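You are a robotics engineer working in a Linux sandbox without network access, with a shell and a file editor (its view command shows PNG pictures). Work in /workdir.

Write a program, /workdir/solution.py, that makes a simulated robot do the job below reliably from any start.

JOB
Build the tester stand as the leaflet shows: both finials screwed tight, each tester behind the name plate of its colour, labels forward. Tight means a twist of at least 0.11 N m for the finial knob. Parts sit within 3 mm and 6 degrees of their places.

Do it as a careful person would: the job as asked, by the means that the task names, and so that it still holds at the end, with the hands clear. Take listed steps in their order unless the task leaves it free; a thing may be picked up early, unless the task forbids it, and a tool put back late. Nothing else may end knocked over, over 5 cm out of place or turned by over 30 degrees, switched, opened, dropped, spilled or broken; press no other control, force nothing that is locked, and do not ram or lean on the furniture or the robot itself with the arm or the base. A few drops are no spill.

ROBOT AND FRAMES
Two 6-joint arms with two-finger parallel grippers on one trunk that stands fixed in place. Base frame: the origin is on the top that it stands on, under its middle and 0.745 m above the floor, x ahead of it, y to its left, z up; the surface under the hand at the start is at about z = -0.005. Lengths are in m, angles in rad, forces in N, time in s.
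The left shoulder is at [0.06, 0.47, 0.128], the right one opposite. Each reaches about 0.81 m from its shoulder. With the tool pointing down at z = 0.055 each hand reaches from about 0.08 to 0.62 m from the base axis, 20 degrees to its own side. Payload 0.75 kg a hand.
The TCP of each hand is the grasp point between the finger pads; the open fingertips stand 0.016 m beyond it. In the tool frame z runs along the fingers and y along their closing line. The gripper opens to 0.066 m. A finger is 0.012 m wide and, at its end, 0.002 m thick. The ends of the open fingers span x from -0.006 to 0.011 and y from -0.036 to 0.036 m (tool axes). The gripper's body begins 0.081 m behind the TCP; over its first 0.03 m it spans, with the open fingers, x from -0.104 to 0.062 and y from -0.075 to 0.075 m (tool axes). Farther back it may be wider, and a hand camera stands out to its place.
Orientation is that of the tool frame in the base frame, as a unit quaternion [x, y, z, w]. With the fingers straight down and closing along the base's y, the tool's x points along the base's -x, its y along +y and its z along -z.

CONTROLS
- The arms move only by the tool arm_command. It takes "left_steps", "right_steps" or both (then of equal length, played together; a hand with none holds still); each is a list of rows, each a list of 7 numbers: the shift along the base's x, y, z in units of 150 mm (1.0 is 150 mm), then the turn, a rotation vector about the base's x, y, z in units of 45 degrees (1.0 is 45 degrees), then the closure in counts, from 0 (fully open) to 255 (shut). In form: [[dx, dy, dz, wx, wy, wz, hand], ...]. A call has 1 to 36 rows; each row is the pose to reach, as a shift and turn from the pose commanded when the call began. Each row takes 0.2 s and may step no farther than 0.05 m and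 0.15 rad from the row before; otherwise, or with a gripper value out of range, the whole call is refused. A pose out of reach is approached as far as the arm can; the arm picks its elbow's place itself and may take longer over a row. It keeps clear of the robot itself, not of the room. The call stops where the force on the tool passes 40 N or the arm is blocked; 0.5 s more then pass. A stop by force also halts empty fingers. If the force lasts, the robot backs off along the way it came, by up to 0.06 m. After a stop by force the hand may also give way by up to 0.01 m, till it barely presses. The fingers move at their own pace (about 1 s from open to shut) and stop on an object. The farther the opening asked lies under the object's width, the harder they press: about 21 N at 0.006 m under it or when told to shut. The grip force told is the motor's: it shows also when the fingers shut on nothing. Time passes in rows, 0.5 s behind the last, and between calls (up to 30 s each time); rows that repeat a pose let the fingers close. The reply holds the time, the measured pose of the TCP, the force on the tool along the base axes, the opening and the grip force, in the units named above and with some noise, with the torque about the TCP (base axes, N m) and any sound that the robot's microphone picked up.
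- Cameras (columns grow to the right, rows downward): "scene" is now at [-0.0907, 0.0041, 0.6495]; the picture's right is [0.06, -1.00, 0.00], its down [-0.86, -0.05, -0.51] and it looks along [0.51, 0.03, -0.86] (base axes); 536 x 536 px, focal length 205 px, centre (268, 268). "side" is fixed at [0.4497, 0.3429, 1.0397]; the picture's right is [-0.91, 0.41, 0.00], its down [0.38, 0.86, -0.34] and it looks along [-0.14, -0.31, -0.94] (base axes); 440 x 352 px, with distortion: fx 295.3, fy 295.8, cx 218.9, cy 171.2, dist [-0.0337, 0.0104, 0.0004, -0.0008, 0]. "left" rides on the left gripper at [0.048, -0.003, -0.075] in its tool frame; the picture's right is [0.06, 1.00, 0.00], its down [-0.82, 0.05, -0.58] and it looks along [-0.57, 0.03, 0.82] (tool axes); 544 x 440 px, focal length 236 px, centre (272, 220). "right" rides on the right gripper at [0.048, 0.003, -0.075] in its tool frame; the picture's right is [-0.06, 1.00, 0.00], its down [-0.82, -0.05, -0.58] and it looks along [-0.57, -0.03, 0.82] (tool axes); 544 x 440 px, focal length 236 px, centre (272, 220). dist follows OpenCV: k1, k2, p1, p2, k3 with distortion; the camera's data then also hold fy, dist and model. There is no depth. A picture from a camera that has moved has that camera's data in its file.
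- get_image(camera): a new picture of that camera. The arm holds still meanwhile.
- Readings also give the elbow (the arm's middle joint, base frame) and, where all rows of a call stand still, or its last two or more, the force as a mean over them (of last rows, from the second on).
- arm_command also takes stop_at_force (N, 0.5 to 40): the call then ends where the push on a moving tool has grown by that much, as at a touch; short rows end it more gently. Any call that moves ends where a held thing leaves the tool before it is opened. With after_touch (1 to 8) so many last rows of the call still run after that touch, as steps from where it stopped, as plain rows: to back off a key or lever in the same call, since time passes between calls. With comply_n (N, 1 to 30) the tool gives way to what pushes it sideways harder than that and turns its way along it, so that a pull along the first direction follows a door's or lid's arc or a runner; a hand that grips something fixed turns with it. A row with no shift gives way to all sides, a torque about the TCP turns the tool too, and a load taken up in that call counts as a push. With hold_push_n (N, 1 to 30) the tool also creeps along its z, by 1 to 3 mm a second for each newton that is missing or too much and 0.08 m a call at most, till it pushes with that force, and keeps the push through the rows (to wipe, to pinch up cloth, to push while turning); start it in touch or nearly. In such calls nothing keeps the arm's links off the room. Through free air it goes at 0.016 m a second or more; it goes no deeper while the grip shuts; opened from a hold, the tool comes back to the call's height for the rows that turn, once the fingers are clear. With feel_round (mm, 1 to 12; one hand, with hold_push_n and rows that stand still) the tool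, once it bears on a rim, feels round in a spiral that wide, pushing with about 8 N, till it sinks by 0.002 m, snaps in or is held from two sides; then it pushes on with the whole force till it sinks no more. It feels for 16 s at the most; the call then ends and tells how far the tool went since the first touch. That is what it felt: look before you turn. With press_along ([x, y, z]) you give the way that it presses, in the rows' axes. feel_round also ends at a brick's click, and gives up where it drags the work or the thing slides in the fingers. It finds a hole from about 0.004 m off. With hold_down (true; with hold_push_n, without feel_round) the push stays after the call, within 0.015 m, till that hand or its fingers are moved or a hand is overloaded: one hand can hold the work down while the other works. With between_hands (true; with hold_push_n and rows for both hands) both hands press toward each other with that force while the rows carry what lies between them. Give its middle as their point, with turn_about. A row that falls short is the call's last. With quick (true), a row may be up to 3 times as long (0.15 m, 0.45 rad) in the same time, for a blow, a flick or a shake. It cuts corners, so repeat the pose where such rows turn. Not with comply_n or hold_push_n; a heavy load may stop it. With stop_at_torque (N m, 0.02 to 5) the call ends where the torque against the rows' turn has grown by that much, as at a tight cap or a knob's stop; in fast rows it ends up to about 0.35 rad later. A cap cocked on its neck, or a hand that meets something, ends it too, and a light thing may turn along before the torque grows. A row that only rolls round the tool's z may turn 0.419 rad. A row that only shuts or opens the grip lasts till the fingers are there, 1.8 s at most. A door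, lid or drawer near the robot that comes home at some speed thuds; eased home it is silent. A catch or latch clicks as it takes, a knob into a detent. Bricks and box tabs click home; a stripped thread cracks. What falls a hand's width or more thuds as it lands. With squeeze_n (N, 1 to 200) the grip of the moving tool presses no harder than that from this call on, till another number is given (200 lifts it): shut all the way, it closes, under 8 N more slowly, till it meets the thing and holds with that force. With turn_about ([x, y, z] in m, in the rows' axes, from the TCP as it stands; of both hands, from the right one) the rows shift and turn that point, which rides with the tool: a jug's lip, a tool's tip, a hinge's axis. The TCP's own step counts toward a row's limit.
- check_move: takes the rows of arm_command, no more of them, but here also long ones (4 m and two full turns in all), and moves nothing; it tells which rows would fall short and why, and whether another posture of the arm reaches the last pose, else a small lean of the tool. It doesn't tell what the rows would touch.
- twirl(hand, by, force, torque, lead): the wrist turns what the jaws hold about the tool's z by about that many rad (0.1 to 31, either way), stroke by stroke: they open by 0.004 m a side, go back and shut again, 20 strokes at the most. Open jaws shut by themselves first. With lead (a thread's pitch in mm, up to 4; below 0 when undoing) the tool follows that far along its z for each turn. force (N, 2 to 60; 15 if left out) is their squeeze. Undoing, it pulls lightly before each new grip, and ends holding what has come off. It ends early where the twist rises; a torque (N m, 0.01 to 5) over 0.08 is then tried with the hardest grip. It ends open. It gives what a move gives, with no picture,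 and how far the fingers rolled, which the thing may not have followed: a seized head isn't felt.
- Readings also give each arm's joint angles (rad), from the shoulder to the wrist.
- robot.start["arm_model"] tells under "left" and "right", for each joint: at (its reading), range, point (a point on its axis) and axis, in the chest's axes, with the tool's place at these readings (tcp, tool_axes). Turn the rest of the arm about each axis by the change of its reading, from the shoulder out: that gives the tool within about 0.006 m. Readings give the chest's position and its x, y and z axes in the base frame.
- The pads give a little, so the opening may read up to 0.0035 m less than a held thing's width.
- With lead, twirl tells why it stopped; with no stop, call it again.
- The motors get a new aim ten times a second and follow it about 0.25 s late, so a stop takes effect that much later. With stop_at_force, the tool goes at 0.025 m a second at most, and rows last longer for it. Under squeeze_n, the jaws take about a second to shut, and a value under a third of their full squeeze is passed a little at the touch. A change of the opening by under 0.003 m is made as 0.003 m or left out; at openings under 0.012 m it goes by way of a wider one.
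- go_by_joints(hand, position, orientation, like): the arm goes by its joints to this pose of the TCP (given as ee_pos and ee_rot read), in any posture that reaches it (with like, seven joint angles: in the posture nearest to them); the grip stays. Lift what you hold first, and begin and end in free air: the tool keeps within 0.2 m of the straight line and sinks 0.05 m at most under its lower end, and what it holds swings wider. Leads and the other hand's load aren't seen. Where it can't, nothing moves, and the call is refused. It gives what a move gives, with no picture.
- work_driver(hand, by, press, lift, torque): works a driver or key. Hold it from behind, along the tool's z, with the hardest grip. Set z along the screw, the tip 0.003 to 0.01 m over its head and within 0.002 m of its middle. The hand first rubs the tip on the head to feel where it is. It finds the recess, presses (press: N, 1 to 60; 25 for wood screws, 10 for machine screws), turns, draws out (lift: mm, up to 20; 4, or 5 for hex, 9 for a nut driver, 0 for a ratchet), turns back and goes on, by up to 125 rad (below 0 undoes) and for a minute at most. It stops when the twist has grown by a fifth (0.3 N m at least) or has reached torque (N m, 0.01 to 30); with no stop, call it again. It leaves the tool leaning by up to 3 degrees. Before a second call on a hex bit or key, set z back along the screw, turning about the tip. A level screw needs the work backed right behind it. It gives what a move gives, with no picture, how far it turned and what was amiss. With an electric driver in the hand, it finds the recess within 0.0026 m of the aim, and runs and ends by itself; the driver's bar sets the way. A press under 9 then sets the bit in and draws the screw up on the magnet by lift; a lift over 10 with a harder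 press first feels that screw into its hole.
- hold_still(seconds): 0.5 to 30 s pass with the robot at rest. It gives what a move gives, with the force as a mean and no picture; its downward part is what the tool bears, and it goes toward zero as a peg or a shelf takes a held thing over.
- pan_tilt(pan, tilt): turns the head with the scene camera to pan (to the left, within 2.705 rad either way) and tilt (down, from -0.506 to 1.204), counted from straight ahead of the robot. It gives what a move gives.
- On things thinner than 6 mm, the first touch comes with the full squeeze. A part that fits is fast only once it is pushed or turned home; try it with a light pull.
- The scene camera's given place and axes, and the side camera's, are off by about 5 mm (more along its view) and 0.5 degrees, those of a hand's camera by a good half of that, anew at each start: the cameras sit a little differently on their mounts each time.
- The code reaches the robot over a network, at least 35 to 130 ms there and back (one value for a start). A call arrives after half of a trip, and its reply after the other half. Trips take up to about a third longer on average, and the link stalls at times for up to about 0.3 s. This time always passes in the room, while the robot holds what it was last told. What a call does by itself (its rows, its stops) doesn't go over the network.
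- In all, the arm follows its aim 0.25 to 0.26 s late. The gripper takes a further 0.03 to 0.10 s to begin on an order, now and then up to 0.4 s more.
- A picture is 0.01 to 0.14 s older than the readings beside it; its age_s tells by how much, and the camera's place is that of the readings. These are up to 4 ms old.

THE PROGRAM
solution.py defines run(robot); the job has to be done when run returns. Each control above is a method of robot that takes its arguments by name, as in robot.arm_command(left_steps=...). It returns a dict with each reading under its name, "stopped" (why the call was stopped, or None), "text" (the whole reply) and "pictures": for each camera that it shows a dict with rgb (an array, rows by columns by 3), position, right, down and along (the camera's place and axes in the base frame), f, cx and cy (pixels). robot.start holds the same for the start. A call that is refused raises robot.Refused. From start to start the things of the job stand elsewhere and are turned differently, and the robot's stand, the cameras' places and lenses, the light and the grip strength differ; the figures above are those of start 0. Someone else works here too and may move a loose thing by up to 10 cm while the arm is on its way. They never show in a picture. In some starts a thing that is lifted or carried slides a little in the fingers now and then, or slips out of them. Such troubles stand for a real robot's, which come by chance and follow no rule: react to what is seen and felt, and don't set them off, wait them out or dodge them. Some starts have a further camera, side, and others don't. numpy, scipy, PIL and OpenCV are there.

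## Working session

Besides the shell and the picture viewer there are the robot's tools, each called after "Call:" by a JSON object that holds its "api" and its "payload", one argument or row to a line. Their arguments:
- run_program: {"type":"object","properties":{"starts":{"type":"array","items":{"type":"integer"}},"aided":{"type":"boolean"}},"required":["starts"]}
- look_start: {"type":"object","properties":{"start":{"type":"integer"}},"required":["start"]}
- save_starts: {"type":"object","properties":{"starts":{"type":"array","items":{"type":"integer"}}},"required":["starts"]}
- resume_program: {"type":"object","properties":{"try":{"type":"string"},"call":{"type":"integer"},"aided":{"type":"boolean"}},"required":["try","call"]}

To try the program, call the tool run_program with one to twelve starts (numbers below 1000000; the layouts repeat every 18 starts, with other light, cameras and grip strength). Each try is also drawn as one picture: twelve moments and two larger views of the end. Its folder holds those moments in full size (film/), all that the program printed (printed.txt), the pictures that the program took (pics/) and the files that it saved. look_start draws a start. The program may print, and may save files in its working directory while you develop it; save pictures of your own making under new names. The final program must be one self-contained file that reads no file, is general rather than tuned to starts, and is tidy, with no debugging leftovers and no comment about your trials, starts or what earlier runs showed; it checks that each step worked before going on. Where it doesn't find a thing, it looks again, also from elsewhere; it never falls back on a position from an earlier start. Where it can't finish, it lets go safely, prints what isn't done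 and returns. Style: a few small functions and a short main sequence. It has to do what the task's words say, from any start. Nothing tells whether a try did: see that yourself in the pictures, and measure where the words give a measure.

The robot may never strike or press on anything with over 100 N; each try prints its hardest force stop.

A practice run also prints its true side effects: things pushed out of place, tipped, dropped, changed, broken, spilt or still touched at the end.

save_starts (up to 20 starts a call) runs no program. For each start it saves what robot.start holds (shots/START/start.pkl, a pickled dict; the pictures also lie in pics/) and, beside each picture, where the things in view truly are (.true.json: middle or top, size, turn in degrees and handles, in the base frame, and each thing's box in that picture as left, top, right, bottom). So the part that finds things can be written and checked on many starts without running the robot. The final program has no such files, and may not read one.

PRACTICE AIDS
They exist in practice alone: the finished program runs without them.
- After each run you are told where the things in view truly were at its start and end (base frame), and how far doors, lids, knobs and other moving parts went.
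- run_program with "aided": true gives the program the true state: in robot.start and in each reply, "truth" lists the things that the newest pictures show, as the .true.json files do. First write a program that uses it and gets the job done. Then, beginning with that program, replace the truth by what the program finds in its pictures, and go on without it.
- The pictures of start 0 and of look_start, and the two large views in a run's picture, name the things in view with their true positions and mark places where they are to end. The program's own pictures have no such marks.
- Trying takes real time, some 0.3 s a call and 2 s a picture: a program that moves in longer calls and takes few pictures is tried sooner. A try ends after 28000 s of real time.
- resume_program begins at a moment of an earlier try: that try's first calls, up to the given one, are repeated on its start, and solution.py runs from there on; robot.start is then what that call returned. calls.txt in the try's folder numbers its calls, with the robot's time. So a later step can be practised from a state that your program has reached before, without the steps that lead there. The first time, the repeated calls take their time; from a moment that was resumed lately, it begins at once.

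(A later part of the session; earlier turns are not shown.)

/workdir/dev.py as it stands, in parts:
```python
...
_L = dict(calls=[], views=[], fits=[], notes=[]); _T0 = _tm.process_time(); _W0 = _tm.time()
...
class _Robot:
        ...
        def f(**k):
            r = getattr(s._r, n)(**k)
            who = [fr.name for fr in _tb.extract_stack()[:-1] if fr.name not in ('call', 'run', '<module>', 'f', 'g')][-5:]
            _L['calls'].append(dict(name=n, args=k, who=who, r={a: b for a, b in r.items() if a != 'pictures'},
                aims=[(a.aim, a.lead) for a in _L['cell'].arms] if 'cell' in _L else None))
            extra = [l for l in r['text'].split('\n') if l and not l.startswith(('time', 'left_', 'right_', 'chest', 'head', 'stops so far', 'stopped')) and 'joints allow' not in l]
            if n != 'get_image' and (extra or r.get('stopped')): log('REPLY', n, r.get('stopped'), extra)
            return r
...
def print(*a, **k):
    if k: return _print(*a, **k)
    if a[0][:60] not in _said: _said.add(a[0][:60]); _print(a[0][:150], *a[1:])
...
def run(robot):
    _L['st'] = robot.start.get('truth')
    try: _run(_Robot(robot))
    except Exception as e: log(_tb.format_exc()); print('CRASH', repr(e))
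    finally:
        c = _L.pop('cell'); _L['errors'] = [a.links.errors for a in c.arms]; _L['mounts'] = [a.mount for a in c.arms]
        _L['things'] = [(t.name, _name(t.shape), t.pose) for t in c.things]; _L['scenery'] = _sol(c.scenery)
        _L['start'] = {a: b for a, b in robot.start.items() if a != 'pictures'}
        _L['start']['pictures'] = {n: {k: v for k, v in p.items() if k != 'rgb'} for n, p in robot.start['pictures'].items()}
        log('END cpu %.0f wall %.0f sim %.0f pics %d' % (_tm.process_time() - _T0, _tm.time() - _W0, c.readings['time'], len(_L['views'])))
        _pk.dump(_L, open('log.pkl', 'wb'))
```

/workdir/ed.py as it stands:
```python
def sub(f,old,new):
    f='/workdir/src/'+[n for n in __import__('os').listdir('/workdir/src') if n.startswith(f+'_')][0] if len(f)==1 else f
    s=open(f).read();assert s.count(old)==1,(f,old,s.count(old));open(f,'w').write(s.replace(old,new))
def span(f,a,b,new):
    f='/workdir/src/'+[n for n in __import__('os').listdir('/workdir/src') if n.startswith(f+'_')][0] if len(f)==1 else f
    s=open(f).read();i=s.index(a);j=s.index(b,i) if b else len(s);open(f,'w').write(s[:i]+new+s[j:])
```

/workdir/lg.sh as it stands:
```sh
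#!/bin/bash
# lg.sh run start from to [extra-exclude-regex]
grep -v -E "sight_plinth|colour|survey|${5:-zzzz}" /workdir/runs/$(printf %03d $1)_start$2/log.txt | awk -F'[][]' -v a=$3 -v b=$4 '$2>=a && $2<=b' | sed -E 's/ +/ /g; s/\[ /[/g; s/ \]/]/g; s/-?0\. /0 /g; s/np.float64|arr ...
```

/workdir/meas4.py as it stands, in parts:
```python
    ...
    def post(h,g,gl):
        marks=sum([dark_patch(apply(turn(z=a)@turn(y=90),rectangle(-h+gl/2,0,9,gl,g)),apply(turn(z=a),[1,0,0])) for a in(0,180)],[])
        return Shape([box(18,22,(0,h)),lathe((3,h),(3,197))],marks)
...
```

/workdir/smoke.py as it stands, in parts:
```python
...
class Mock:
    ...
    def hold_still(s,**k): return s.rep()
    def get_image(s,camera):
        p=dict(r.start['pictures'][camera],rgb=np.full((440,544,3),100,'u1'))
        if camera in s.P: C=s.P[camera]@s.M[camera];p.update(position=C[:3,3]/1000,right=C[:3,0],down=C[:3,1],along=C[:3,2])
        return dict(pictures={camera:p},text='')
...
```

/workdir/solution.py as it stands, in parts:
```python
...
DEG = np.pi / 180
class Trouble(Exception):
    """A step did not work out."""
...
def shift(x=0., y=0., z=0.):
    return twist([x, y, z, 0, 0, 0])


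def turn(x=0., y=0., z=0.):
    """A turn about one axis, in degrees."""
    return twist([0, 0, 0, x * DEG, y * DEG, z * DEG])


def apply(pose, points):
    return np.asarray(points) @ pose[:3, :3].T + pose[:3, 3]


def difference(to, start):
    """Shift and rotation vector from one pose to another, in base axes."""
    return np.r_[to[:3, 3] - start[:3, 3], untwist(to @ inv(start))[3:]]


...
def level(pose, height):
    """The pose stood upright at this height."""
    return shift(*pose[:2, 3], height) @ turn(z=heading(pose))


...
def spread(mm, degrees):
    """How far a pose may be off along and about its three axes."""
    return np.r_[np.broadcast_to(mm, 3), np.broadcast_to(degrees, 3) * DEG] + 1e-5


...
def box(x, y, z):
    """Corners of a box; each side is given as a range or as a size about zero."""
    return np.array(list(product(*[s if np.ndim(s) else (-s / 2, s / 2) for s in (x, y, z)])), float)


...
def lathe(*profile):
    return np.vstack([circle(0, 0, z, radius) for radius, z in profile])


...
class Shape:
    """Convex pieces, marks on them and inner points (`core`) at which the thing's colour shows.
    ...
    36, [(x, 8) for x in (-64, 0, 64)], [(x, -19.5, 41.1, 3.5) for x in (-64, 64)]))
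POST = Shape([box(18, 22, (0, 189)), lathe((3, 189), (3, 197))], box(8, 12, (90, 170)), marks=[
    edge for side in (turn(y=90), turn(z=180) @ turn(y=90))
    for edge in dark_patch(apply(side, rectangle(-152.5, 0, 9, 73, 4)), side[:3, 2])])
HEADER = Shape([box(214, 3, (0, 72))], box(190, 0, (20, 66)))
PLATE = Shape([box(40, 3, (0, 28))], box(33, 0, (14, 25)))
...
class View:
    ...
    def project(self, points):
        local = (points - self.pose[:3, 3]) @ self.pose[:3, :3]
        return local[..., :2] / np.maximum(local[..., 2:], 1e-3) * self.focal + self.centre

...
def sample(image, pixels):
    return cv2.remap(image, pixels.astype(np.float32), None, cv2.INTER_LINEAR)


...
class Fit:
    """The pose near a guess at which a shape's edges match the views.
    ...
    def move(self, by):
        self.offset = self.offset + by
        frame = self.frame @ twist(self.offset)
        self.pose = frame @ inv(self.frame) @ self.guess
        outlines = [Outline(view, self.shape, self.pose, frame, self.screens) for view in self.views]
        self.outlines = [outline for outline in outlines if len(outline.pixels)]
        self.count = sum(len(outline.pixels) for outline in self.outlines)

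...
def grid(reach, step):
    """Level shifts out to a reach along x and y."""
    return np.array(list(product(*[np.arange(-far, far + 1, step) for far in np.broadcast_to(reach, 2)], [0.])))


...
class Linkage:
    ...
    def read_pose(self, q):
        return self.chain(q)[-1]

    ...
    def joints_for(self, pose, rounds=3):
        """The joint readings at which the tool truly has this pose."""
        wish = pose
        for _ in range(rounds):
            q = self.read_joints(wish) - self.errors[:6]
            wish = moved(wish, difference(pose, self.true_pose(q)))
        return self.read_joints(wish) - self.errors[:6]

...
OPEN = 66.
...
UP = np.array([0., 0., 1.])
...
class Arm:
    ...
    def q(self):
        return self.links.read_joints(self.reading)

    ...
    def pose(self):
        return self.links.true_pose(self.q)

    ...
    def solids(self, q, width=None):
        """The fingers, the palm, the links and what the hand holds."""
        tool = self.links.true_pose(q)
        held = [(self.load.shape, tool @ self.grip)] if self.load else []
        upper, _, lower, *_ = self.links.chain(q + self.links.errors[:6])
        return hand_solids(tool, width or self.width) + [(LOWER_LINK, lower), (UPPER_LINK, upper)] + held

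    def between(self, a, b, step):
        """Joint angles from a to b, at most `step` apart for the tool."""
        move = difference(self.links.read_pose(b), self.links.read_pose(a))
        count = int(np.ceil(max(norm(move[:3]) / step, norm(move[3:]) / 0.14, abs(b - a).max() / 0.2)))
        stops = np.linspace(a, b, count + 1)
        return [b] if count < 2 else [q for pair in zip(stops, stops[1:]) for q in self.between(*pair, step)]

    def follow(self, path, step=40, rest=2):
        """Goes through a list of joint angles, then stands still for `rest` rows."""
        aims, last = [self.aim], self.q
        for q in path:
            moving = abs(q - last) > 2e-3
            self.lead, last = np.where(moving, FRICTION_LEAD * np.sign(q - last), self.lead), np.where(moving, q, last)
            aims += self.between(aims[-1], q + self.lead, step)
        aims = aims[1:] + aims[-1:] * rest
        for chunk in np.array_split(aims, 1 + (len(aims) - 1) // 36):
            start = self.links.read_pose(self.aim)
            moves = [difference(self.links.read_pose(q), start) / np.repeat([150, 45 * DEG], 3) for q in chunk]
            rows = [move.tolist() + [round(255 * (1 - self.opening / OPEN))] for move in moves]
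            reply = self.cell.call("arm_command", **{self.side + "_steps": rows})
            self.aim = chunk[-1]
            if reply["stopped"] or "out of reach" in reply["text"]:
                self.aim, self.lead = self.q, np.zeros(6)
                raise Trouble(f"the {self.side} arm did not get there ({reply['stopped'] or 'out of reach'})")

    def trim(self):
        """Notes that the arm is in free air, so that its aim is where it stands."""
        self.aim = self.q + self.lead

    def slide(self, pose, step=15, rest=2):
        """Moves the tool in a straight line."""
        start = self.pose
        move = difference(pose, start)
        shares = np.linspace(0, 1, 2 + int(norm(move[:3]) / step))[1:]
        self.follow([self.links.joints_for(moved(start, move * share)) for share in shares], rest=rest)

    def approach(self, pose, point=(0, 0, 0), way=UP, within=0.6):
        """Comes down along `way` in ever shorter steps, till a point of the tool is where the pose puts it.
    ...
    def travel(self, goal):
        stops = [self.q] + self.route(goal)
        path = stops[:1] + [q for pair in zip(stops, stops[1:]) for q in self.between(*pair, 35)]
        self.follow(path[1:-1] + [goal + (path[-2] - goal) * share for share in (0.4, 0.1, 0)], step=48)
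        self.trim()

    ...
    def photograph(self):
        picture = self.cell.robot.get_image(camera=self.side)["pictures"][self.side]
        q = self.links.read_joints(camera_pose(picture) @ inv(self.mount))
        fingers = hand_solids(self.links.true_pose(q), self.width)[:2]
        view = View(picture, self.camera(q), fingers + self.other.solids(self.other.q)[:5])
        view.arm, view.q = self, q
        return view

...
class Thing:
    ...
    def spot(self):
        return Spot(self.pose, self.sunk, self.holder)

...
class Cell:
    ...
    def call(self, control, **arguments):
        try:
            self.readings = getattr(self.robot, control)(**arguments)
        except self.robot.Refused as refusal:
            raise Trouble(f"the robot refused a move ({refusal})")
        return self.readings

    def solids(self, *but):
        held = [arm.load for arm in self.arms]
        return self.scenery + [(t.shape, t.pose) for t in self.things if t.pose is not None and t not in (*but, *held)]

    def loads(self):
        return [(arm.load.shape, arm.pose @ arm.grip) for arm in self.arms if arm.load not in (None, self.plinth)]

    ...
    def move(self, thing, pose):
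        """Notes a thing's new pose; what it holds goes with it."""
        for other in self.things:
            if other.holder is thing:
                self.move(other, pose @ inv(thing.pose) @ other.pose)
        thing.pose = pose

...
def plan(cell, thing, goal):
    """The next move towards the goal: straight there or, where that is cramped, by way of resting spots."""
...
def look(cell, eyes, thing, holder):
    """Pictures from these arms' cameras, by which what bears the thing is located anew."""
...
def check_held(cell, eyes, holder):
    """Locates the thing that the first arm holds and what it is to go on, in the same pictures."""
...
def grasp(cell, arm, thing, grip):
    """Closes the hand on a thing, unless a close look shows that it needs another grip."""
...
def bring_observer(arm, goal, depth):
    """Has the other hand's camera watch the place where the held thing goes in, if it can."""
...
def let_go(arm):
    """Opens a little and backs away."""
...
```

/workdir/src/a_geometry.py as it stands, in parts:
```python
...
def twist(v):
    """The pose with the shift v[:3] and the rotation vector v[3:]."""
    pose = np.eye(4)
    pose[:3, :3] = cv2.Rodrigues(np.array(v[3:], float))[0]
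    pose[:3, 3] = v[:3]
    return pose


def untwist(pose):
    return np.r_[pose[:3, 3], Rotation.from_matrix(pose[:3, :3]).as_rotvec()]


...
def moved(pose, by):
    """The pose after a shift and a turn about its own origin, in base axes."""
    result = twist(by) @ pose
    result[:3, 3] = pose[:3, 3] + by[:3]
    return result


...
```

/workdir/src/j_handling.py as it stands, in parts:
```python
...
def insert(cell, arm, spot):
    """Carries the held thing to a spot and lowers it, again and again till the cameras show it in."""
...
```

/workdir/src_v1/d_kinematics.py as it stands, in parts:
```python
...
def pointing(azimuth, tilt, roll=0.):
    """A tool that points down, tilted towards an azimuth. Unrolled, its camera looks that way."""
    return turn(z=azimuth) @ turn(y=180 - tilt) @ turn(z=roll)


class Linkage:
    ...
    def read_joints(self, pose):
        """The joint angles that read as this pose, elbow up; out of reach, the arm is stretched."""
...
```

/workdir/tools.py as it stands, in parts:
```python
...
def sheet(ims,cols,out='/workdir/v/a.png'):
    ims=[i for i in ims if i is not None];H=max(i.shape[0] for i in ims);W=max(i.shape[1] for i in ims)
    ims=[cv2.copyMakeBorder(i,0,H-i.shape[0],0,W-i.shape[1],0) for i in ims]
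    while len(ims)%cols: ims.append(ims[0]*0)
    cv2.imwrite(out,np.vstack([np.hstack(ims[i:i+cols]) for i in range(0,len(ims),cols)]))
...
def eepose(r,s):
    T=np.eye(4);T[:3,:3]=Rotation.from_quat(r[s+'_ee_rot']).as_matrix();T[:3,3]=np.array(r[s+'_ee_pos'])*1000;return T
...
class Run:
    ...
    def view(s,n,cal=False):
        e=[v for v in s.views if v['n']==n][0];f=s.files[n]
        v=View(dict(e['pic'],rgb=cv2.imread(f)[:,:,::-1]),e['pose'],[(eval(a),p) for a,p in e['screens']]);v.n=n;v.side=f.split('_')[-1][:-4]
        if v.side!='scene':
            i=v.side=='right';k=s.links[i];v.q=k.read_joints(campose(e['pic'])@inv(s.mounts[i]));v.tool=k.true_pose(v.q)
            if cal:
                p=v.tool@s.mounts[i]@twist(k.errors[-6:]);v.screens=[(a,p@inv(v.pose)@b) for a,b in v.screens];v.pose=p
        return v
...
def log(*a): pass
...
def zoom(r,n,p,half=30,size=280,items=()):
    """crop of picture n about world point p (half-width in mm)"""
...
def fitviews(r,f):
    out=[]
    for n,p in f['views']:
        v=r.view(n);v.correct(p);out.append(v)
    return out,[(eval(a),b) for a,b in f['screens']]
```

View /workdir/v/a.png

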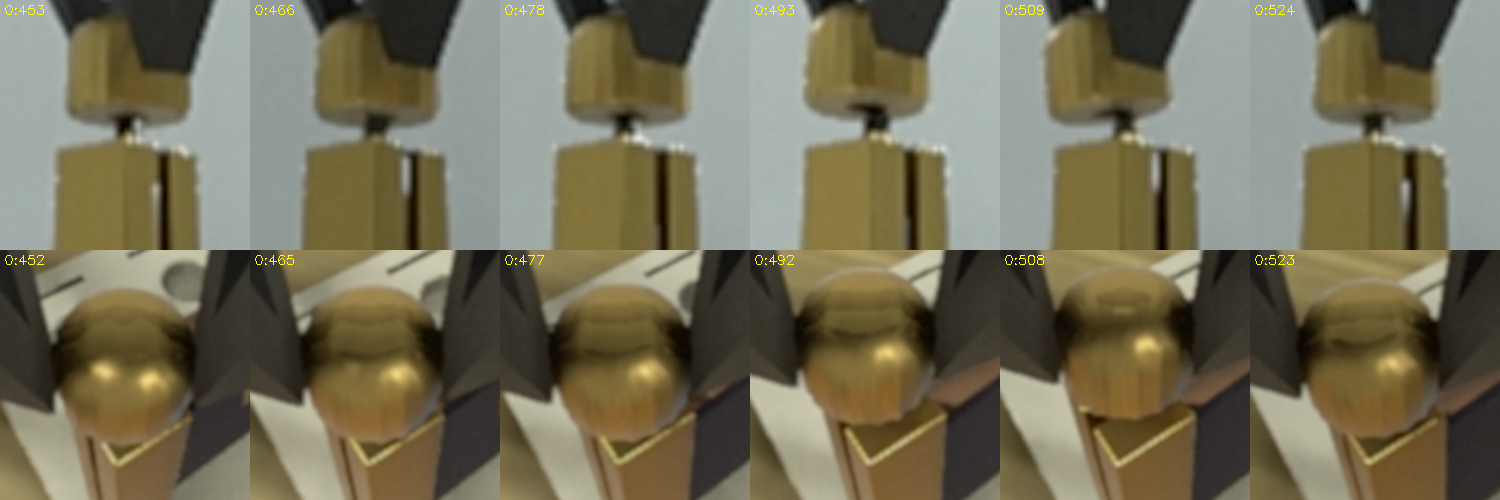

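```bash
cd /workdir && cat build.sh; sed -n 505,510p runs/018_start5/calls.txt | cut -c1-150; cat > resume.py <<'E'
# resume.py RUN START CALL [extra.py]: appends the logged state at CALL (a STATE point) to solution.py, for resume_program
import sys,pickle,base64,zlib
from tools import *
r=Run(sys.argv[1],sys.argv[2]);n=int(sys.argv[3]);st=[s for s in r.states if s[0]<=n][-1];print('state at',st[0],st[1])
if hasattr(r,'whites'): W=r.whites
else:
    W=[]
    for s in('left','right'):
        T=[(r.view(f['views'][0][0]),f['pose']) for f in r.fits if f['who']=='sight_plinth' and f['quality']>.55 and s in r.files[f['views'][0][0]]][:5]
        W.append(np.percentile(np.vstack([sample(v.rgb,v.project(apply(p,[grid((120,80),10)+[0,0,32]])))[0] for v,p in T]),60,axis=0).astype('f4'))
L=lambda x:None if x is None else np.asarray(x).tolist()
D=dict(errors=[L(e) for e in r.errors],mounts=[L(m) for m in r.mounts],whites=[L(w) for w in W],scenery=[(a,L(p)) for a,p in r.survey[1]],table=float(r.survey[0][0][2][2,3]),things=[(L(p),*x) for p,*x in st[2]])
open('solution.py','a').write('''
_R = %r
_ri = _Robot.__init__
def _r(s, r):
    _ri(s, r); p = dict(position=[0,0,0], right=[1,0,0], down=[0,1,0], along=[0,0,1])
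    s.start = dict(r.hold_still(seconds=0.5), pictures=dict(left=p, right=p)); _L['st'] = r.get_image(camera='scene').get('truth')
_Robot.__init__ = _r
def survey(c):
    for a, e, m, w in zip(c.arms, _R['errors'], _R['mounts'], _R['whites']): a.links.errors, a.mount, a.white = np.array(e), np.array(m), np.array(w, 'f4')
    c.scenery, c.table = [(eval(a), np.array(p)) for a, p in _R['scenery']], _R['table']
    for t, (p, t.sunk, h, t.is_tight) in zip(c.things, _R['things']): t.pose, t.holder = None if p is None else np.array(p), None if h is None else c.things[h]
    log('SURVEY', c)
'''%D+(open(sys.argv[4]).read() if len(sys.argv)>4 else ''))
E
python3 - <<'E'
from ed import *
sub('dev.py',"_L['mounts'] = [a.mount for a in c.arms]","_L['mounts'] = [a.mount for a in c.arms]; _L['whites'] = [a.white for a in c.arms]")
span('e',"        aims = aims[1:] + aims[-1:] * rest\n","    def trim(",'''        self.command(aims[1:] + aims[-1:] * rest)

    def command(self, aims, **options):
        """Sends joint angles as rows. Tells whether a rising torque ended them; any other stop is a trouble."""
        for chunk in np.array_split(aims, 1 + (len(aims) - 1) // 36):
            start = self.links.read_pose(self.aim)
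            moves = [difference(self.links.read_pose(q), start) / np.repeat([150, 45 * DEG], 3) for q in chunk]
            rows = [move.tolist() + [round(255 * (1 - self.opening / OPEN))] for move in moves]
            reply = self.cell.call("arm_command", **{self.side + "_steps": rows}, **options)
            self.aim, stop = chunk[-1], reply["stopped"] or "out of reach" * ("out of reach" in reply["text"])
            if stop:
                self.aim, self.lead = self.q, np.zeros(6)
                if "torque" in stop:
                    return True
                raise Trouble(f"the {self.side} arm did not get there ({stop})")
        return False

    def roll(self, to, step=0.14, **options):
        """Turns the last joint alone."""
        angles = np.linspace(self.aim[5], to, 2 + int(abs(to - self.aim[5]) / step))[1:]
        return self.command([np.r_[self.aim[:5], angle] for angle in angles], **options)

''')
sub('b',"lathe((3, 189), (3, 197))","lathe((2, 189), (2, 197))")
sub('b',"HEADER = ","POST_HEAD = Shape([box(18, 22, (177, 189)), lathe((2, 189), (2, 197))])\nHEADER = ")
E
cat > x_screw.py <<'E'
def build(cell):
    survey(cell)
    thing = cell.finials[1]; move = plan(cell, thing, thing.seat); arm = move.arm; post = thing.base; s = arm.side
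    grasp(cell, arm, thing, move.grip)
    arm.slide(shift(z=32) @ arm.pose, step=6); arm.trim()
    def wound(tool): return tool @ turn(z=(-2.9 - arm.links.joints_for(tool)[5]) / DEG)
    tool = wound(move.spot.pose @ inv(arm.grip))
    arm.travel(arm.links.joints_for(shift(z=36) @ tool))
    eyes = [arm] + bring_observer(arm, tool @ arm.grip, 8)
    on = inv(post.pose) @ level(tool @ arm.grip, 0); on[:3, 3] = (0, 0, 189)
    check_held(cell, eyes, post)
    tool = post.pose @ on @ inv(arm.grip)
    arm.approach(shift(z=11.5) @ tool, arm.grip[:3, 3])
    def say(w):
        r = cell.readings
        log('X', w, 'q6 %.3f lag %.3f' % (arm.q[5], (arm.aim - arm.q)[5]), apply(inv(post.pose @ on), arm.pose[:3, 3]), (arm.pose[:2, 2] / DEG).round(1), r[s + '_contact_force'], r[s + '_ft_torque'][2], round(arm.width, 1), r[s + '_grasp_force'])
    say(str(arm.grip[:3, 3]))
    arm.slide(shift(z=-9) @ arm.pose, step=3); say('pressed')
    [a.photograph() for a in eyes]
    for a in np.linspace(-2.9, 2.9, 5)[1:]: arm.roll(a); say('first')
    low = arm.pose
    arm.slide(shift(z=13) @ low, step=4); rise = (arm.pose - low)[2, 3]; say('pull')
    views = look(cell, eyes, thing, cell.plinth)
    for vs in (views, views[:1], views[1:]):
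        log('X test', [round(float(Fit(POST_HEAD, shift(z=z) @ post.pose, vs, spread(1.5, 0), cell.solids(post) + cell.loads()).quality), 2) for z in (0, rise)])
    arm.slide(low, step=4); say('back')
    tight = 0
    for k in range(13):
        arm.opening = 36; arm.follow([], rest=4)
        arm.roll(-2.9); say('wound')
        if k % 2 == 0: [a.photograph() for a in eyes]
        goal = arm.pose; goal[:3, 3] = low[:3, 3] - UP * min(k + 1, 7)
        arm.slide(goal); say('centred')
        sq = [8, 12, 16, 200, 200][tight]
        arm.opening = 0; arm.command([arm.aim] * 6, squeeze_n=sq); say('shut %d' % sq)
        for a in np.linspace(-2.9, 2.9, 4)[1:]:
            st = arm.roll(a, stop_at_torque=0.1 + 0.05 * tight); say('roll')
            if st: break
        if st or tight:
            tight += 1
            for j in range(6): arm.roll(min(arm.aim[5] + 0.015 * (1 + j), 3.03)); say('  nudge')
            if tight == 5: break
    let_go(arm); [a.photograph() for a in eyes]
E
./build.sh && python3 resume.py 18 5 507 x_screw.py && python3 -m py_compile solution.py
```

```text
#!/bin/bash
# build.sh        -> practice build (with logging);  build.sh final -> clean build (drops lines ending in "# LOG")
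cd /workdir
if [ "$1" = final ]; then cat src/*.py | grep -v '# LOG$' > solution.py; else cat src/*.py $1 dev.py > solution.py; fi
python3 -m py_compile solution.py
505 1096.5 s arm_command
506 1098.2 s arm_command
507 1098.3 s get_image
508 1103.7 s arm_command
509 1103.8 s get_image
510 1105.8 s arm_command
state at 507 finial of the right post
```

Call:
{"api": "resume_program", "payload": {
  "try": "018_start5",
  "call": 507,
  "aided": true
}}

```text
start 5: the program ran to its end; ended at 1338 s after 94 calls; force stops 1, the hardest at 48 N; side effects: none; picture: runs/019_start5/film.png
truly, at the start (base frame, m): display plinth middle [0.289, -0.004, 0.014], turned -88.0 degrees; riser middle [0.341, 0.277, 0.03], turned -83.0 degrees; display post middle [0.451, -0.208, 0.101], turned -84.0 degrees; display post middle [0.467, -0.357, 0.101], turned -84.0 degrees; header card middle [0.412, 0.286, 0.038], turned -83.0 degrees; name plate middle [0.275, 0.196, 0.016], turned -83.0 degrees; tester middle [0.322, -0.356, 0.056], turned -139.0 degrees; name plate middle [0.207, 0.22, 0.016], turned -83.0 degrees; tester middle [0.377, -0.216, 0.056], turned -59.0 degrees; name plate middle [0.258, 0.339, 0.016], turned -83.0 degrees; tester middle [0.392, -0.365, 0.056], turned -74.0 degrees; name plate middle [0.197, 0.299, 0.016], turned -83.0 degrees; tester middle [0.403, -0.289, 0.056], turned -135.0 degrees; name plate middle [0.267, 0.268, 0.016], turned -83.0 degrees; tester middle [0.315, -0.257, 0.056], turned -99.0 degrees; blotter cup middle [0.538, -0.298, 0.013], turned -86.0 degrees
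truly, at the end (base frame, m): display plinth middle [0.172, -0.012, 0.014], turned -90.0 degrees; riser middle [0.197, -0.012, 0.041], turned -90.0 degrees; display post middle [0.242, 0.1, 0.103], turned -90.0 degrees; display post middle [0.242, -0.124, 0.103], turned -90.0 degrees; header card middle [0.242, -0.012, 0.155], turned -90.0 degrees; name plate middle [0.274, 0.196, 0.016], turned -83.0 degrees; tester middle [0.322, -0.356, 0.056], turned -139.0 degrees; name plate middle [0.206, 0.219, 0.016], turned -83.0 degrees; tester middle [0.377, -0.216, 0.056], turned -59.0 degrees; name plate middle [0.256, 0.339, 0.016], turned -83.0 degrees; tester middle [0.392, -0.365, 0.056], turned -74.0 degrees; name plate middle [0.196, 0.299, 0.016], turned -83.0 degrees; tester middle [0.403, -0.289, 0.056], turned -135.0 degrees; name plate middle [0.265, 0.267, 0.016], turned -83.0 degrees; tester middle [0.315, -0.257, 0.056], turned -99.0 degrees; blotter cup middle [0.538, -0.298, 0.013], turned -86.0 degrees
Giving up: the right arm did not get there (stopped in row 6 (right hand): the held thing left the tool; the commanded pose is now the measured one).
```

```bash
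cd /workdir; ./lg.sh 19 5 0 100 "PLINTH" | cut -c1-130; python3 - <<'E'
from tools import *
r=Run(19,5);P=[f for f in r.fits if f['shape']=='POST'][0]['pose']
sheet([zoom(r,v['n'],apply(P,(0,0,203)),32,200) for v in r.views[1:]],8)
E
```

```text
[0] SURVEY missing [] finials [(([292., -165., 18.]), (-1.0)), (([129., -229., -2.]), (1.0))]
[0] plan finial of the right post 10 2 0.1
[0] move right ((0, 0, 13), 0, 24, 0) 0.04 0.1 [243.82 -123.52 193.04] 1.0
[2] fit 0 confirm FINIAL q 0.65 n 50 [-0.16 -1.8 0.66 -0.16 0.2 0.]
[7] at grip [-0.4 -0.29 0.98 0.12 0.03 0.04]
[8] gripped finial of the right post 23.5 [-0.26 -1.32 0.66 -0.18 0.21 0.04]
[15] fit 3 track POST q 0.57 n 196 [0.21 -0.02 0 0.11 -0.03 -0.]
[19] X [0.46 -0.36 23.46] q6 -2.895 lag -0.004 [0.67 -0.17 35.26] [0.1 -0.2] [2.3, 5.4, 1.4] -0.05 23.5 33.2
[20] X pressed q6 -2.896 lag -0.002 [0.38 -0.48 29.67] [0.2 -0.] [1.2, 4.6, 3.3] -0.04 23.5 33.0
[23] X first q6 -1.452 lag 0.002 [0.53 -3.42 29.97] [0.6 -0.9] [-1.7, -3.3, -4.4] 0.12 23.5 33.4
[24] X first q6 -0.014 lag 0.014 [-1.04 -3.75 29.79] [-0.8 -1.6] [-2.1, -2.8, -2.7] 0.09 23.5 32.9
[25] X first q6 1.431 lag 0.019 [0.22 -2.16 29.77] [-1.5 -0.9] [2.4, 4.9, 3.9] 0.11 23.5 33.5
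[26] X first q6 2.887 lag 0.013 [0.35 -0.46 29.24] [-0.7 0.1] [3.1, 6.1, 4.0] 0.08 23.5 33.0
[27] X pull q6 2.878 lag 0.005 [1.96 -2.12 42.79] [-1.2 0.] [-1.3, -3.7, -6.8] -0.05 23.5 32.8
[29] fit 8 build POST_HEAD q 0.09 n 94 [-0.49 -3.02 3.44 0 0 -0.]
[29] fit 9 build POST_HEAD q 0.20 n 80 [-0.37 -3.03 -1.31 0 0 -0.]
[29] X test [0.09, 0.2]
[29] fit 10 build POST_HEAD q 0.19 n 38 [-0.55 -4.72 2.71 0 0 -0.]
[29] fit 11 build POST_HEAD q 0.29 n 14 [-0.38 -5.58 1.67 0 0 -0.]
[29] X test [0.19, 0.29]
[29] fit 12 build POST_HEAD q 0.01 n 44 [-0.71 -1.96 3.48 0 0 -0.]
[29] fit 13 build POST_HEAD q 0.14 n 39 [-1.57 -1.22 -0.75 0 0 0.]
[29] X test [0.01, 0.14]
[30] X back q6 2.879 lag 0.011 [1.94 -1.83 31.68] [-1.3 0.1] [3.1, 3.4, 0.2] 0.07 23.5 33.3
[33] X wound q6 -2.890 lag -0.010 [-4.12 -1.8 30.15] [-0.7 0.1] [3.2, 6.9, 1.6] -0.05 35.4 0.2
[36] X centred q6 -2.905 lag -0.000 [0.29 -0.82 29.73] [-0.9 0.1] [3.8, 6.9, 2.8] -0.06 35.4 0.0
[37] X shut 8 q6 -2.903 lag -0.003 [0.81 -1.43 29.64] [-0.8 0.] [2.0, 4.9, 0.8] -0.03 24.0 9.0
[38] X roll q6 -0.970 lag 0.004 [1.52 -3.5 29.65] [-0.5 -1.4] [-2.4, -3.6, -0.6] 0.07 24.0 8.2
[39] X roll q6 0.950 lag 0.017 [-0.36 -4.4 30.11] [-2.2 -1.3] [-2.7, -3.2, -0.7] 0.03 23.8 7.9
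[40] X roll q6 2.892 lag 0.008 [1.18 -0.65 29.96] [-1.4 0.2] [2.3, 2.3, 1.1] 0.1 23.8 7.9
[43] X wound q6 -2.893 lag -0.007 [-0.22 -1.77 29.03] [-1. -0.2] [0.9, 3.6, -0.8] -0.08 35.6 0.2
[44] X centred q6 -2.897 lag -0.002 [0.1 -1.4 26.21] [-1.2 -0.6] [-0.8, -0.9, 0.9] -0.03 35.6 0.0
[45] X shut 8 q6 -2.898 lag -0.000 [0.07 -1.06 24.79] [-1.3 -0.8] [-0.3, -0.6, -0.5] -0.02 24.0 9.2
[46] X roll q6 -0.966 lag -0.001 [0.39 -1.76 24.26] [-1.1 -2.5] [-2.3, -3.7, -0.4] 0.09 24.0 9.5
[47] X roll q6 0.949 lag 0.017 [-0.94 -1.31 24.3] [-2.9 -1.9] [-0.4, 0.2, 0.0] 0.09 24.0 9.4
[48] X roll q6 2.886 lag 0.014 [1.28 1.04 23.19] [-1.9 -0.8] [4.4, 5.7, 5.4] 0.07 24.0 9.2
[51] X wound q6 -2.890 lag -0.010 [0.58 0.61 19.36] [-1.6 -1.7] [2.0, 5.3, 1.7] -0.07 35.9 0.0
[54] X centred q6 -2.894 lag 0.001 [1.21 -1.66 25.95] [-1.9 -2.2] [0.3, -0.1, -4.0] 0.01 35.9 0.2
[55] X shut 8 q6 -2.894 lag 0.001 [1.12 -1.06 27.38] [-1.6 -1.7] [2.1, 4.1, -0.3] -0.04 24.0 9.2
[56] X roll q6 -0.965 lag -0.001 [0.63 -1.88 29.16] [-1.2 -3.1] [-2.6, -4.9, -9.0] 0.09 23.8 8.4
[57] X roll q6 0.955 lag 0.012 [0.73 -2.04 30.13] [-2.9 -3.] [-2.3, -3.2, -5.2] 0.07 23.8 8.6
[58] X roll q6 2.883 lag 0.017 [0.97 0.35 29.96] [-2.3 -1.2] [1.7, 2.9, 0.1] 0.07 23.8 7.8
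[61] X wound q6 -2.888 lag -0.012 [0.3 1.47 31.01] [-1.1 -1.3] [4.0, 7.2, 2.1] -0.05 35.6 0.1
[62] X centred q6 -2.896 lag 0.005 [0.55 -0.09 25.71] [-1.2 -1.4] [4.4, 7.6, 2.4] -0.07 35.6 0.1
[63] X shut 8 q6 -2.893 lag 0.002 [0.68 -1.17 25.52] [-1.2 -1.4] [0.4, 3.1, -0.7] -0.01 24.0 9.0
[64] X roll q6 -0.967 lag 0.000 [1.03 -3.28 25.81] [-0.9 -2.7] [-1.9, -4.5, -0.7] 0.06 24.0 10.1
[65] X roll q6 0.956 lag 0.011 [-0.45 -3.57 26.39] [-2.5 -2.7] [0.1, 1.2, 0.7] 0.09 24.0 9.5
[66] X roll q6 2.888 lag 0.012 [-0.16 -1.27 25.92] [-1.9 -1.] [2.2, 5.2, 2.7] 0.1 24.0 9.2
[69] X wound q6 -2.893 lag -0.007 [0.76 -0.94 26.17] [-0.8 -1.4] [4.0, 6.3, 2.2] -0.07 35.9 0.0
[72] X centred q6 -2.897 lag 0.001 [0.77 -0.81 25.56] [-0.9 -1.3] [3.6, 6.3, 2.3] -0.07 35.9 0.0
[73] X shut 8 q6 -2.897 lag 0.001 [1.27 -1.7 25.77] [-0.9 -1.3] [3.1, 7.4, 2.0] -0.09 24.0 9.1
[74] X roll q6 -0.966 lag -0.001 [-0.18 -2.93 25.86] [-0.5 -2.7] [-2.8, -3.6, -0.3] 0.12 24.0 9.3
[75] X roll q6 0.953 lag 0.013 [0.38 -2.22 26.61] [-2.3 -2.5] [1.8, 3.2, 2.9] 0.11 23.8 9.1
[76] X roll q6 2.884 lag 0.016 [0.72 -1.06 25.94] [-1.8 -1.1] [2.4, 4.8, 1.5] 0.07 23.8 8.8
[79] X wound q6 -2.888 lag -0.012 [0.33 -0.75 24.91] [-0.5 -1.5] [2.8, 7.0, 2.2] -0.05 35.6 0.1
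[80] X centred q6 -2.894 lag 0.002 [0.32 -0.89 24.61] [-0.5 -1.5] [3.4, 6.2, 3.2] -0.05 35.6 0.1
[81] X shut 8 q6 -2.892 lag 0.001 [0.4 -1.76 24.] [-0.7 -1.7] [0.2, 3.2, 0.5] -0.01 24.0 8.7
[82] X roll q6 -0.965 lag -0.002 [0.41 -3.48 24.21] [-0.2 -3.] [-2.9, -2.6, -0.4] 0.08 24.0 8.9
[83] X roll q6 0.947 lag 0.020 [-0.3 -4.21 25.25] [-2.1 -2.9] [-2.6, -2.3, -0.6] 0.11 24.3 6.2
[84] REPLY arm_command stopped in row 6 (right hand): the held thing left the tool; the commanded pose is now the measured one []
[84] TROUBLE the right arm did not get there (stopped in row 6 (right hand): the held thing left the tool; the commanded pose is n
[85] sink 8.0 [-2.4 2.9 -5.3] [1.4, 7.2, 7.7]
[86] sink 16.0 [-4. 3.9 -12.7] [-1.3, 4.6, 10.9]
[92] END cpu 3 wall 875 sim 1338 pics 14
```

View /workdir/v/a.png

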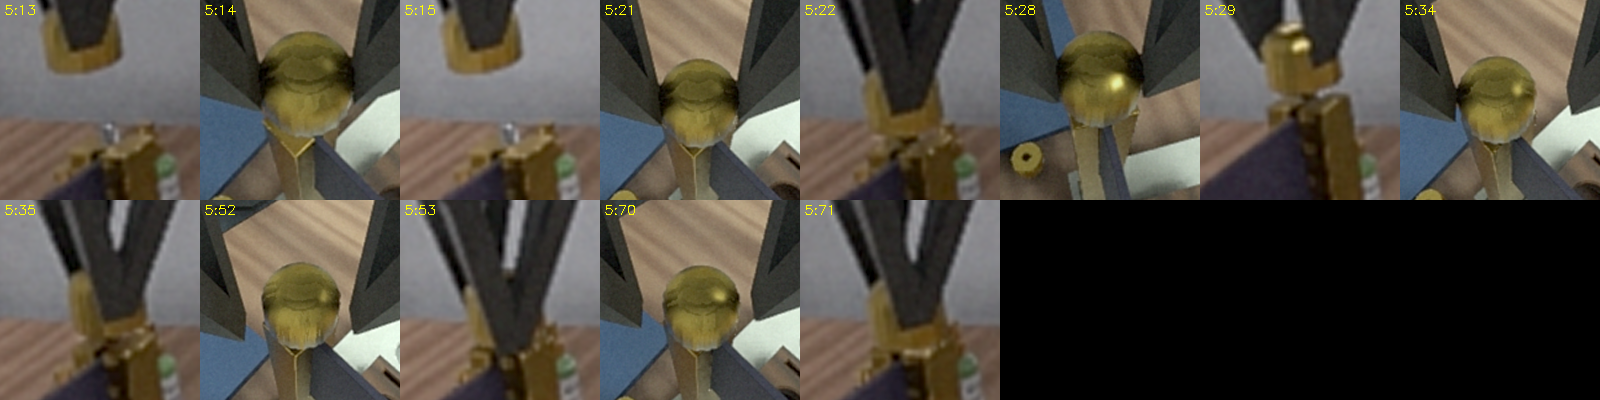

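```bash
cd /workdir && cat > /tmp/d.py <<'E'
import sys;sys.path.insert(0,'/workdir')
from tools import *
for run,k in((18,5),(18,0),(18,3)):
  r=Run(run,k)
  for s in('left','right'):
    L=r.links[s=='right'];C=eepose(r.start,s);rows=[]
    for i,c in enumerate(r.calls):
        st=c['args'].get(s+'_steps')
        if c['name']=='twirl' or c['r'].get('stopped') or 'out of reach' in c['r']['text']: break
        if st:
            C=moved(C,np.array(st[-1][:6])*np.repeat([150,np.pi/4],3));M=eepose(c['r'],s)
            if 'travel' in c['who']: rows.append((i,C,L.read_joints(M),c['aims'][s=='right'][1]))
    def res(x): return np.array([L.read_joints(shift(*x[:3])@C@twist([0,0,0,*x[3:]]))-q-l for i,C,q,l in rows])*1e3
    x=least_squares(lambda x:res(x).ravel(),np.zeros(6)).x
    print(k,s,len(rows),rows[-1][0],'raw',res(0*x).mean(0).round(1),res(0*x).std(0).round(1),'\n   fit',x/spread(1,1),res(x).mean(0).round(1),res(x).std(0).round(1), 'start',untwist(inv(eepose(r.start,s))@pointing(0,0))[3:]/DEG)
    if k==5 and s=='right':
        for (i,C,q,l),e in list(zip(rows,res(0*x)))[::5]: print(i,q.round(1),e.round())
E
python3 /tmp/d.py
```

```text
5 left 56 368 raw [-10.8  -5.3  18.8  17.2 -22.8 -10.1] [ 7.  13.2 14.5 12.4 17.4 12.5] 
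   fit [ 0.1  -0.47  7.85  1.26 -0.57 -0.01] [-0.7 -7.1 -5.4 -0.3 -5.4 -0. ] [3.4 6.9 5.3 3.2 4.3 3.8] start [ 1.15 -0.8  -0.34]
5 right 86 424 raw [  1.7  -5.7   7.4  -4.9 -12.5   2.1] [ 9.6 11.2  9.8 13.2 10.9 10.5] 
   fit [ 0.27  0.91  4.86 -0.67 -0.73  0.  ] [ 0.2 -8.1 -5.8 -0.5 -4.8  0. ] [4.1 6.9 5.6 3.6 4.1 4.9] start [-0.8  -1.03  0.23]
3 [ 0.2 -0.4  1.8 -0.   1.7  0.2] [ 20.  10.   4. -14.  -3.  15.]
34 [ 1.1  0.1  1.3 -0.   1.4  0.7] [  1.  -3. -13.  -2.   9.   5.]
43 [ 0.2 -0.2  1.6  0.   1.6  0. ] [ 7.  3. -1. -9. -6.  4.]
52 [ 1.2  0.8  0.9 -0.   1.7 -0.4] [  5.  -2. -19. -17.   5.   4.]
115 [ 1.2  0.5  1.   0.2  1.2 -0.4] [  5. -20.  -5. -16.  -7.   8.]
221 [0.7 0.4 1.5 0.4 1.5 0.7] [ -0.   4. -14.   1.   7.  -6.]
243 [ 1.   0.1  1.5 -0.1  2.  -0.3] [  8. -10.   8. -13.  -9.   7.]
253 [ 1.4 -0.1  1.6 -0.3  1.8  2. ] [-12. -13.   9.  17. -19.   1.]
275 [ 1.3 -0.2  1.7  0.1  1.3  0. ] [  7.  -3.   5. -12.  -5.  10.]
285 [ 0.4 -0.2  1.7 -0.   1.7 -1.1] [ 13.  -8.  19. -19. -27.  11.]
307 [ 1.3 -0.4  1.8  0.1  1.4  0. ] [  9.  -2.   8. -14. -13.  14.]
317 [ 0.4 -0.1  1.6 -0.   1.7 -1.1] [ 10. -14.  20. -14. -26.   7.]
339 [ 1.3 -0.3  1.7  0.1  1.3  0. ] [  8.  -0.   3. -15.  -4.   7.]
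349 [ 0.4 -0.2  1.7 -0.   1.7 -1.1] [ 10. -13.  23. -18. -31.   8.]
371 [ 1.3 -0.3  1.8  0.1  1.3  0. ] [  4.  -1.   8. -10. -11.   5.]
381 [ 0.4 -0.2  1.7 -0.   1.7 -1.1] [ 12. -16.  25. -20. -34.   7.]
397 [ 0.4 -0.2  2.3  0.7  1.5 -0.9] [ 12.  -0. -22. -10. -12.  -5.]
424 [ 2.2 -0.1  2.6 -0.8  1.  -0.8] [ 23.  28.   9. -41. -13.  60.]
0 left 25 264 raw [ -8.1  -7.   27.2  10.2 -30.3  -8.4] [12.1 22.2 28.6 21.7 26.6 20. ] 
   fit [-0.87 -0.63 10.63  1.45 -0.8   0.19] [-2.1 -9.8 -8.6 -0.6 -4.4 -0. ] [5.1 9.  6.2 4.3 3.6 5.9] start [ 0.46 -0.34 -0.46]
0 right 29 231 raw [  3.   -9.    2.7  -4.2 -11.4   4.4] [ 9.  13.3 16.2 13.3 14.9  7.7] 
   fit [-0.89  1.04  4.01 -0.93 -0.6  -0.18] [  3.3 -11.9  -6.3   0.7  -6.4   0. ] [ 4.1 10.1  9.9  2.9  4.8  6.2] start [-1.03 -0.8   0.46]
3 left 20 88 raw [ -9.5  -9.4  19.1  13.9 -22.2  -9.3] [ 9.1 14.8 16.4 12.6 20.5  9.7] 
   fit [ 1.08 -0.79  6.9   1.16 -0.71 -0.02] [-0.  -7.7 -6.  -0.4 -6.2  0. ] [3.6 7.5 3.7 2.9 3.3 3.3] start [ 1.03 -0.92 -0.46]
3 right 27 87 raw [  5.7  -8.4  16.9 -10.6 -22.2   8.3] [11.6 12.2 15.1 16.8 17.9 10. ] 
   fit [ 0.19  0.39  7.24 -1.2  -0.66 -0.05] [ 0.2 -9.2 -6.3 -0.1 -6.1  0. ] [3.2 6.4 4.3 2.3 4.1 4.1] start [-1.15 -0.8   0.46]
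```

```bash
cd /workdir
python3 - <<'E'
from ed import *
sub('e',"self.aim, self.lead = self.q, np.zeros(6)\n        self.opening","self.aim, self.sag, self.lead = self.q + USUAL_SAG, USUAL_SAG, np.zeros(6)\n        self.opening")
sub('e',"UP = ","USUAL_SAG = np.array([0, -9, -7, 0, -6, 0]) * 1e-3  # how far the aims lie off to bear the arm's weight\nUP = ")
sub('e',"self.between(aims[-1], q + self.lead, step)","self.between(aims[-1], q + self.lead + self.sag, step)")
sub('e','''"""Notes that the arm is in free air, so that its aim is where it stands."""
        self.aim = self.q + self.lead''','''"""Measures the sag; the arm has to be in free air."""
        self.sag = self.aim - self.lead - self.q''')
sub('resume.py',"L=lambda x:","""if int(sys.argv[1])>19: A=[a for a,_ in r.calls[n]['aims']]
else:
    A=[]
    for s,K in zip(('left','right'),r.links):
        C=K.read_pose(K.read_joints(eepose(r.start,s))+USUAL_SAG)
        for c in r.calls[:n]:
            w=c['args'].get(s+'_steps')
            if w: C=eepose(c['r'],s) if c['r']['stopped'] else moved(C,np.array(w[-1][:6])*np.repeat([150,np.pi/4],3))
        A.append(K.read_joints(C))
L=lambda x:""")
sub('resume.py',"D=dict(","D=dict(aims=[L(a) for a in A],")
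sub('resume.py',"    c.scenery, c.table","    for a, q in zip(c.arms, _R['aims']): a.aim = np.array(q); a.trim()\n    c.scenery, c.table")
sub('x_screw.py',"[8, 12, 16, 200, 200]","[20, 20, 200, 200, 200]")
sub('x_screw.py',"goal = arm.pose; goal[:3, 3] = low[:3, 3] - UP * min(k + 1, 7)","goal = shift(z=-min(k + 1, 7)) @ first")
sub('x_screw.py',"say('pressed')","say('pressed'); first = arm.pose")
sub('x_screw.py',"4)[1:]:\n            st","3)[1:]:\n            st")
E
./build.sh && python3 resume.py 18 5 507 x_screw.py && python3 -m py_compile solution.py
```

```text
state at 507 finial of the right post
```

Call:
{"api": "resume_program", "payload": {
  "try": "018_start5",
  "call": 507,
  "aided": true
}}

```text
start 5: the program ran to its end; ended at 1328 s after 86 calls; force stops 0; side effects: none; picture: runs/020_start5/film.png
truly, at the start (base frame, m): display plinth middle [0.289, -0.004, 0.014], turned -88.0 degrees; riser middle [0.341, 0.277, 0.03], turned -83.0 degrees; display post middle [0.451, -0.208, 0.101], turned -84.0 degrees; display post middle [0.467, -0.357, 0.101], turned -84.0 degrees; header card middle [0.412, 0.286, 0.038], turned -83.0 degrees; name plate middle [0.275, 0.196, 0.016], turned -83.0 degrees; tester middle [0.322, -0.356, 0.056], turned -139.0 degrees; name plate middle [0.207, 0.22, 0.016], turned -83.0 degrees; tester middle [0.377, -0.216, 0.056], turned -59.0 degrees; name plate middle [0.258, 0.339, 0.016], turned -83.0 degrees; tester middle [0.392, -0.365, 0.056], turned -74.0 degrees; name plate middle [0.197, 0.299, 0.016], turned -83.0 degrees; tester middle [0.403, -0.289, 0.056], turned -135.0 degrees; name plate middle [0.267, 0.268, 0.016], turned -83.0 degrees; tester middle [0.315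, -0.257, 0.056], turned -99.0 degrees; blotter cup middle [0.538, -0.298, 0.013], turned -86.0 degrees
truly, at the end (base frame, m): display plinth middle [0.172, -0.012, 0.014], turned -90.0 degrees; riser middle [0.197, -0.012, 0.041], turned -90.0 degrees; display post middle [0.241, 0.1, 0.103], turned -90.0 degrees; display post middle [0.242, -0.124, 0.103], turned -90.0 degrees; header card middle [0.242, -0.012, 0.155], turned -90.0 degrees; name plate middle [0.274, 0.196, 0.016], turned -83.0 degrees; tester middle [0.322, -0.356, 0.056], turned -139.0 degrees; name plate middle [0.206, 0.219, 0.016], turned -83.0 degrees; tester middle [0.377, -0.216, 0.056], turned -59.0 degrees; name plate middle [0.256, 0.339, 0.016], turned -83.0 degrees; tester middle [0.392, -0.365, 0.056], turned -74.0 degrees; name plate middle [0.196, 0.299, 0.016], turned -83.0 degrees; tester middle [0.403, -0.289, 0.056], turned -135.0 degrees; name plate middle [0.265, 0.267, 0.016], turned -83.0 degrees; tester middle [0.315, -0.257, 0.056], turned -99.0 degrees; blotter cup middle [0.538, -0.298, 0.013], turned -86.0 degrees
Giving up: the right arm did not get there (stopped in row 11 (right hand): the held thing left the tool; the commanded pose is now the measured one).
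```

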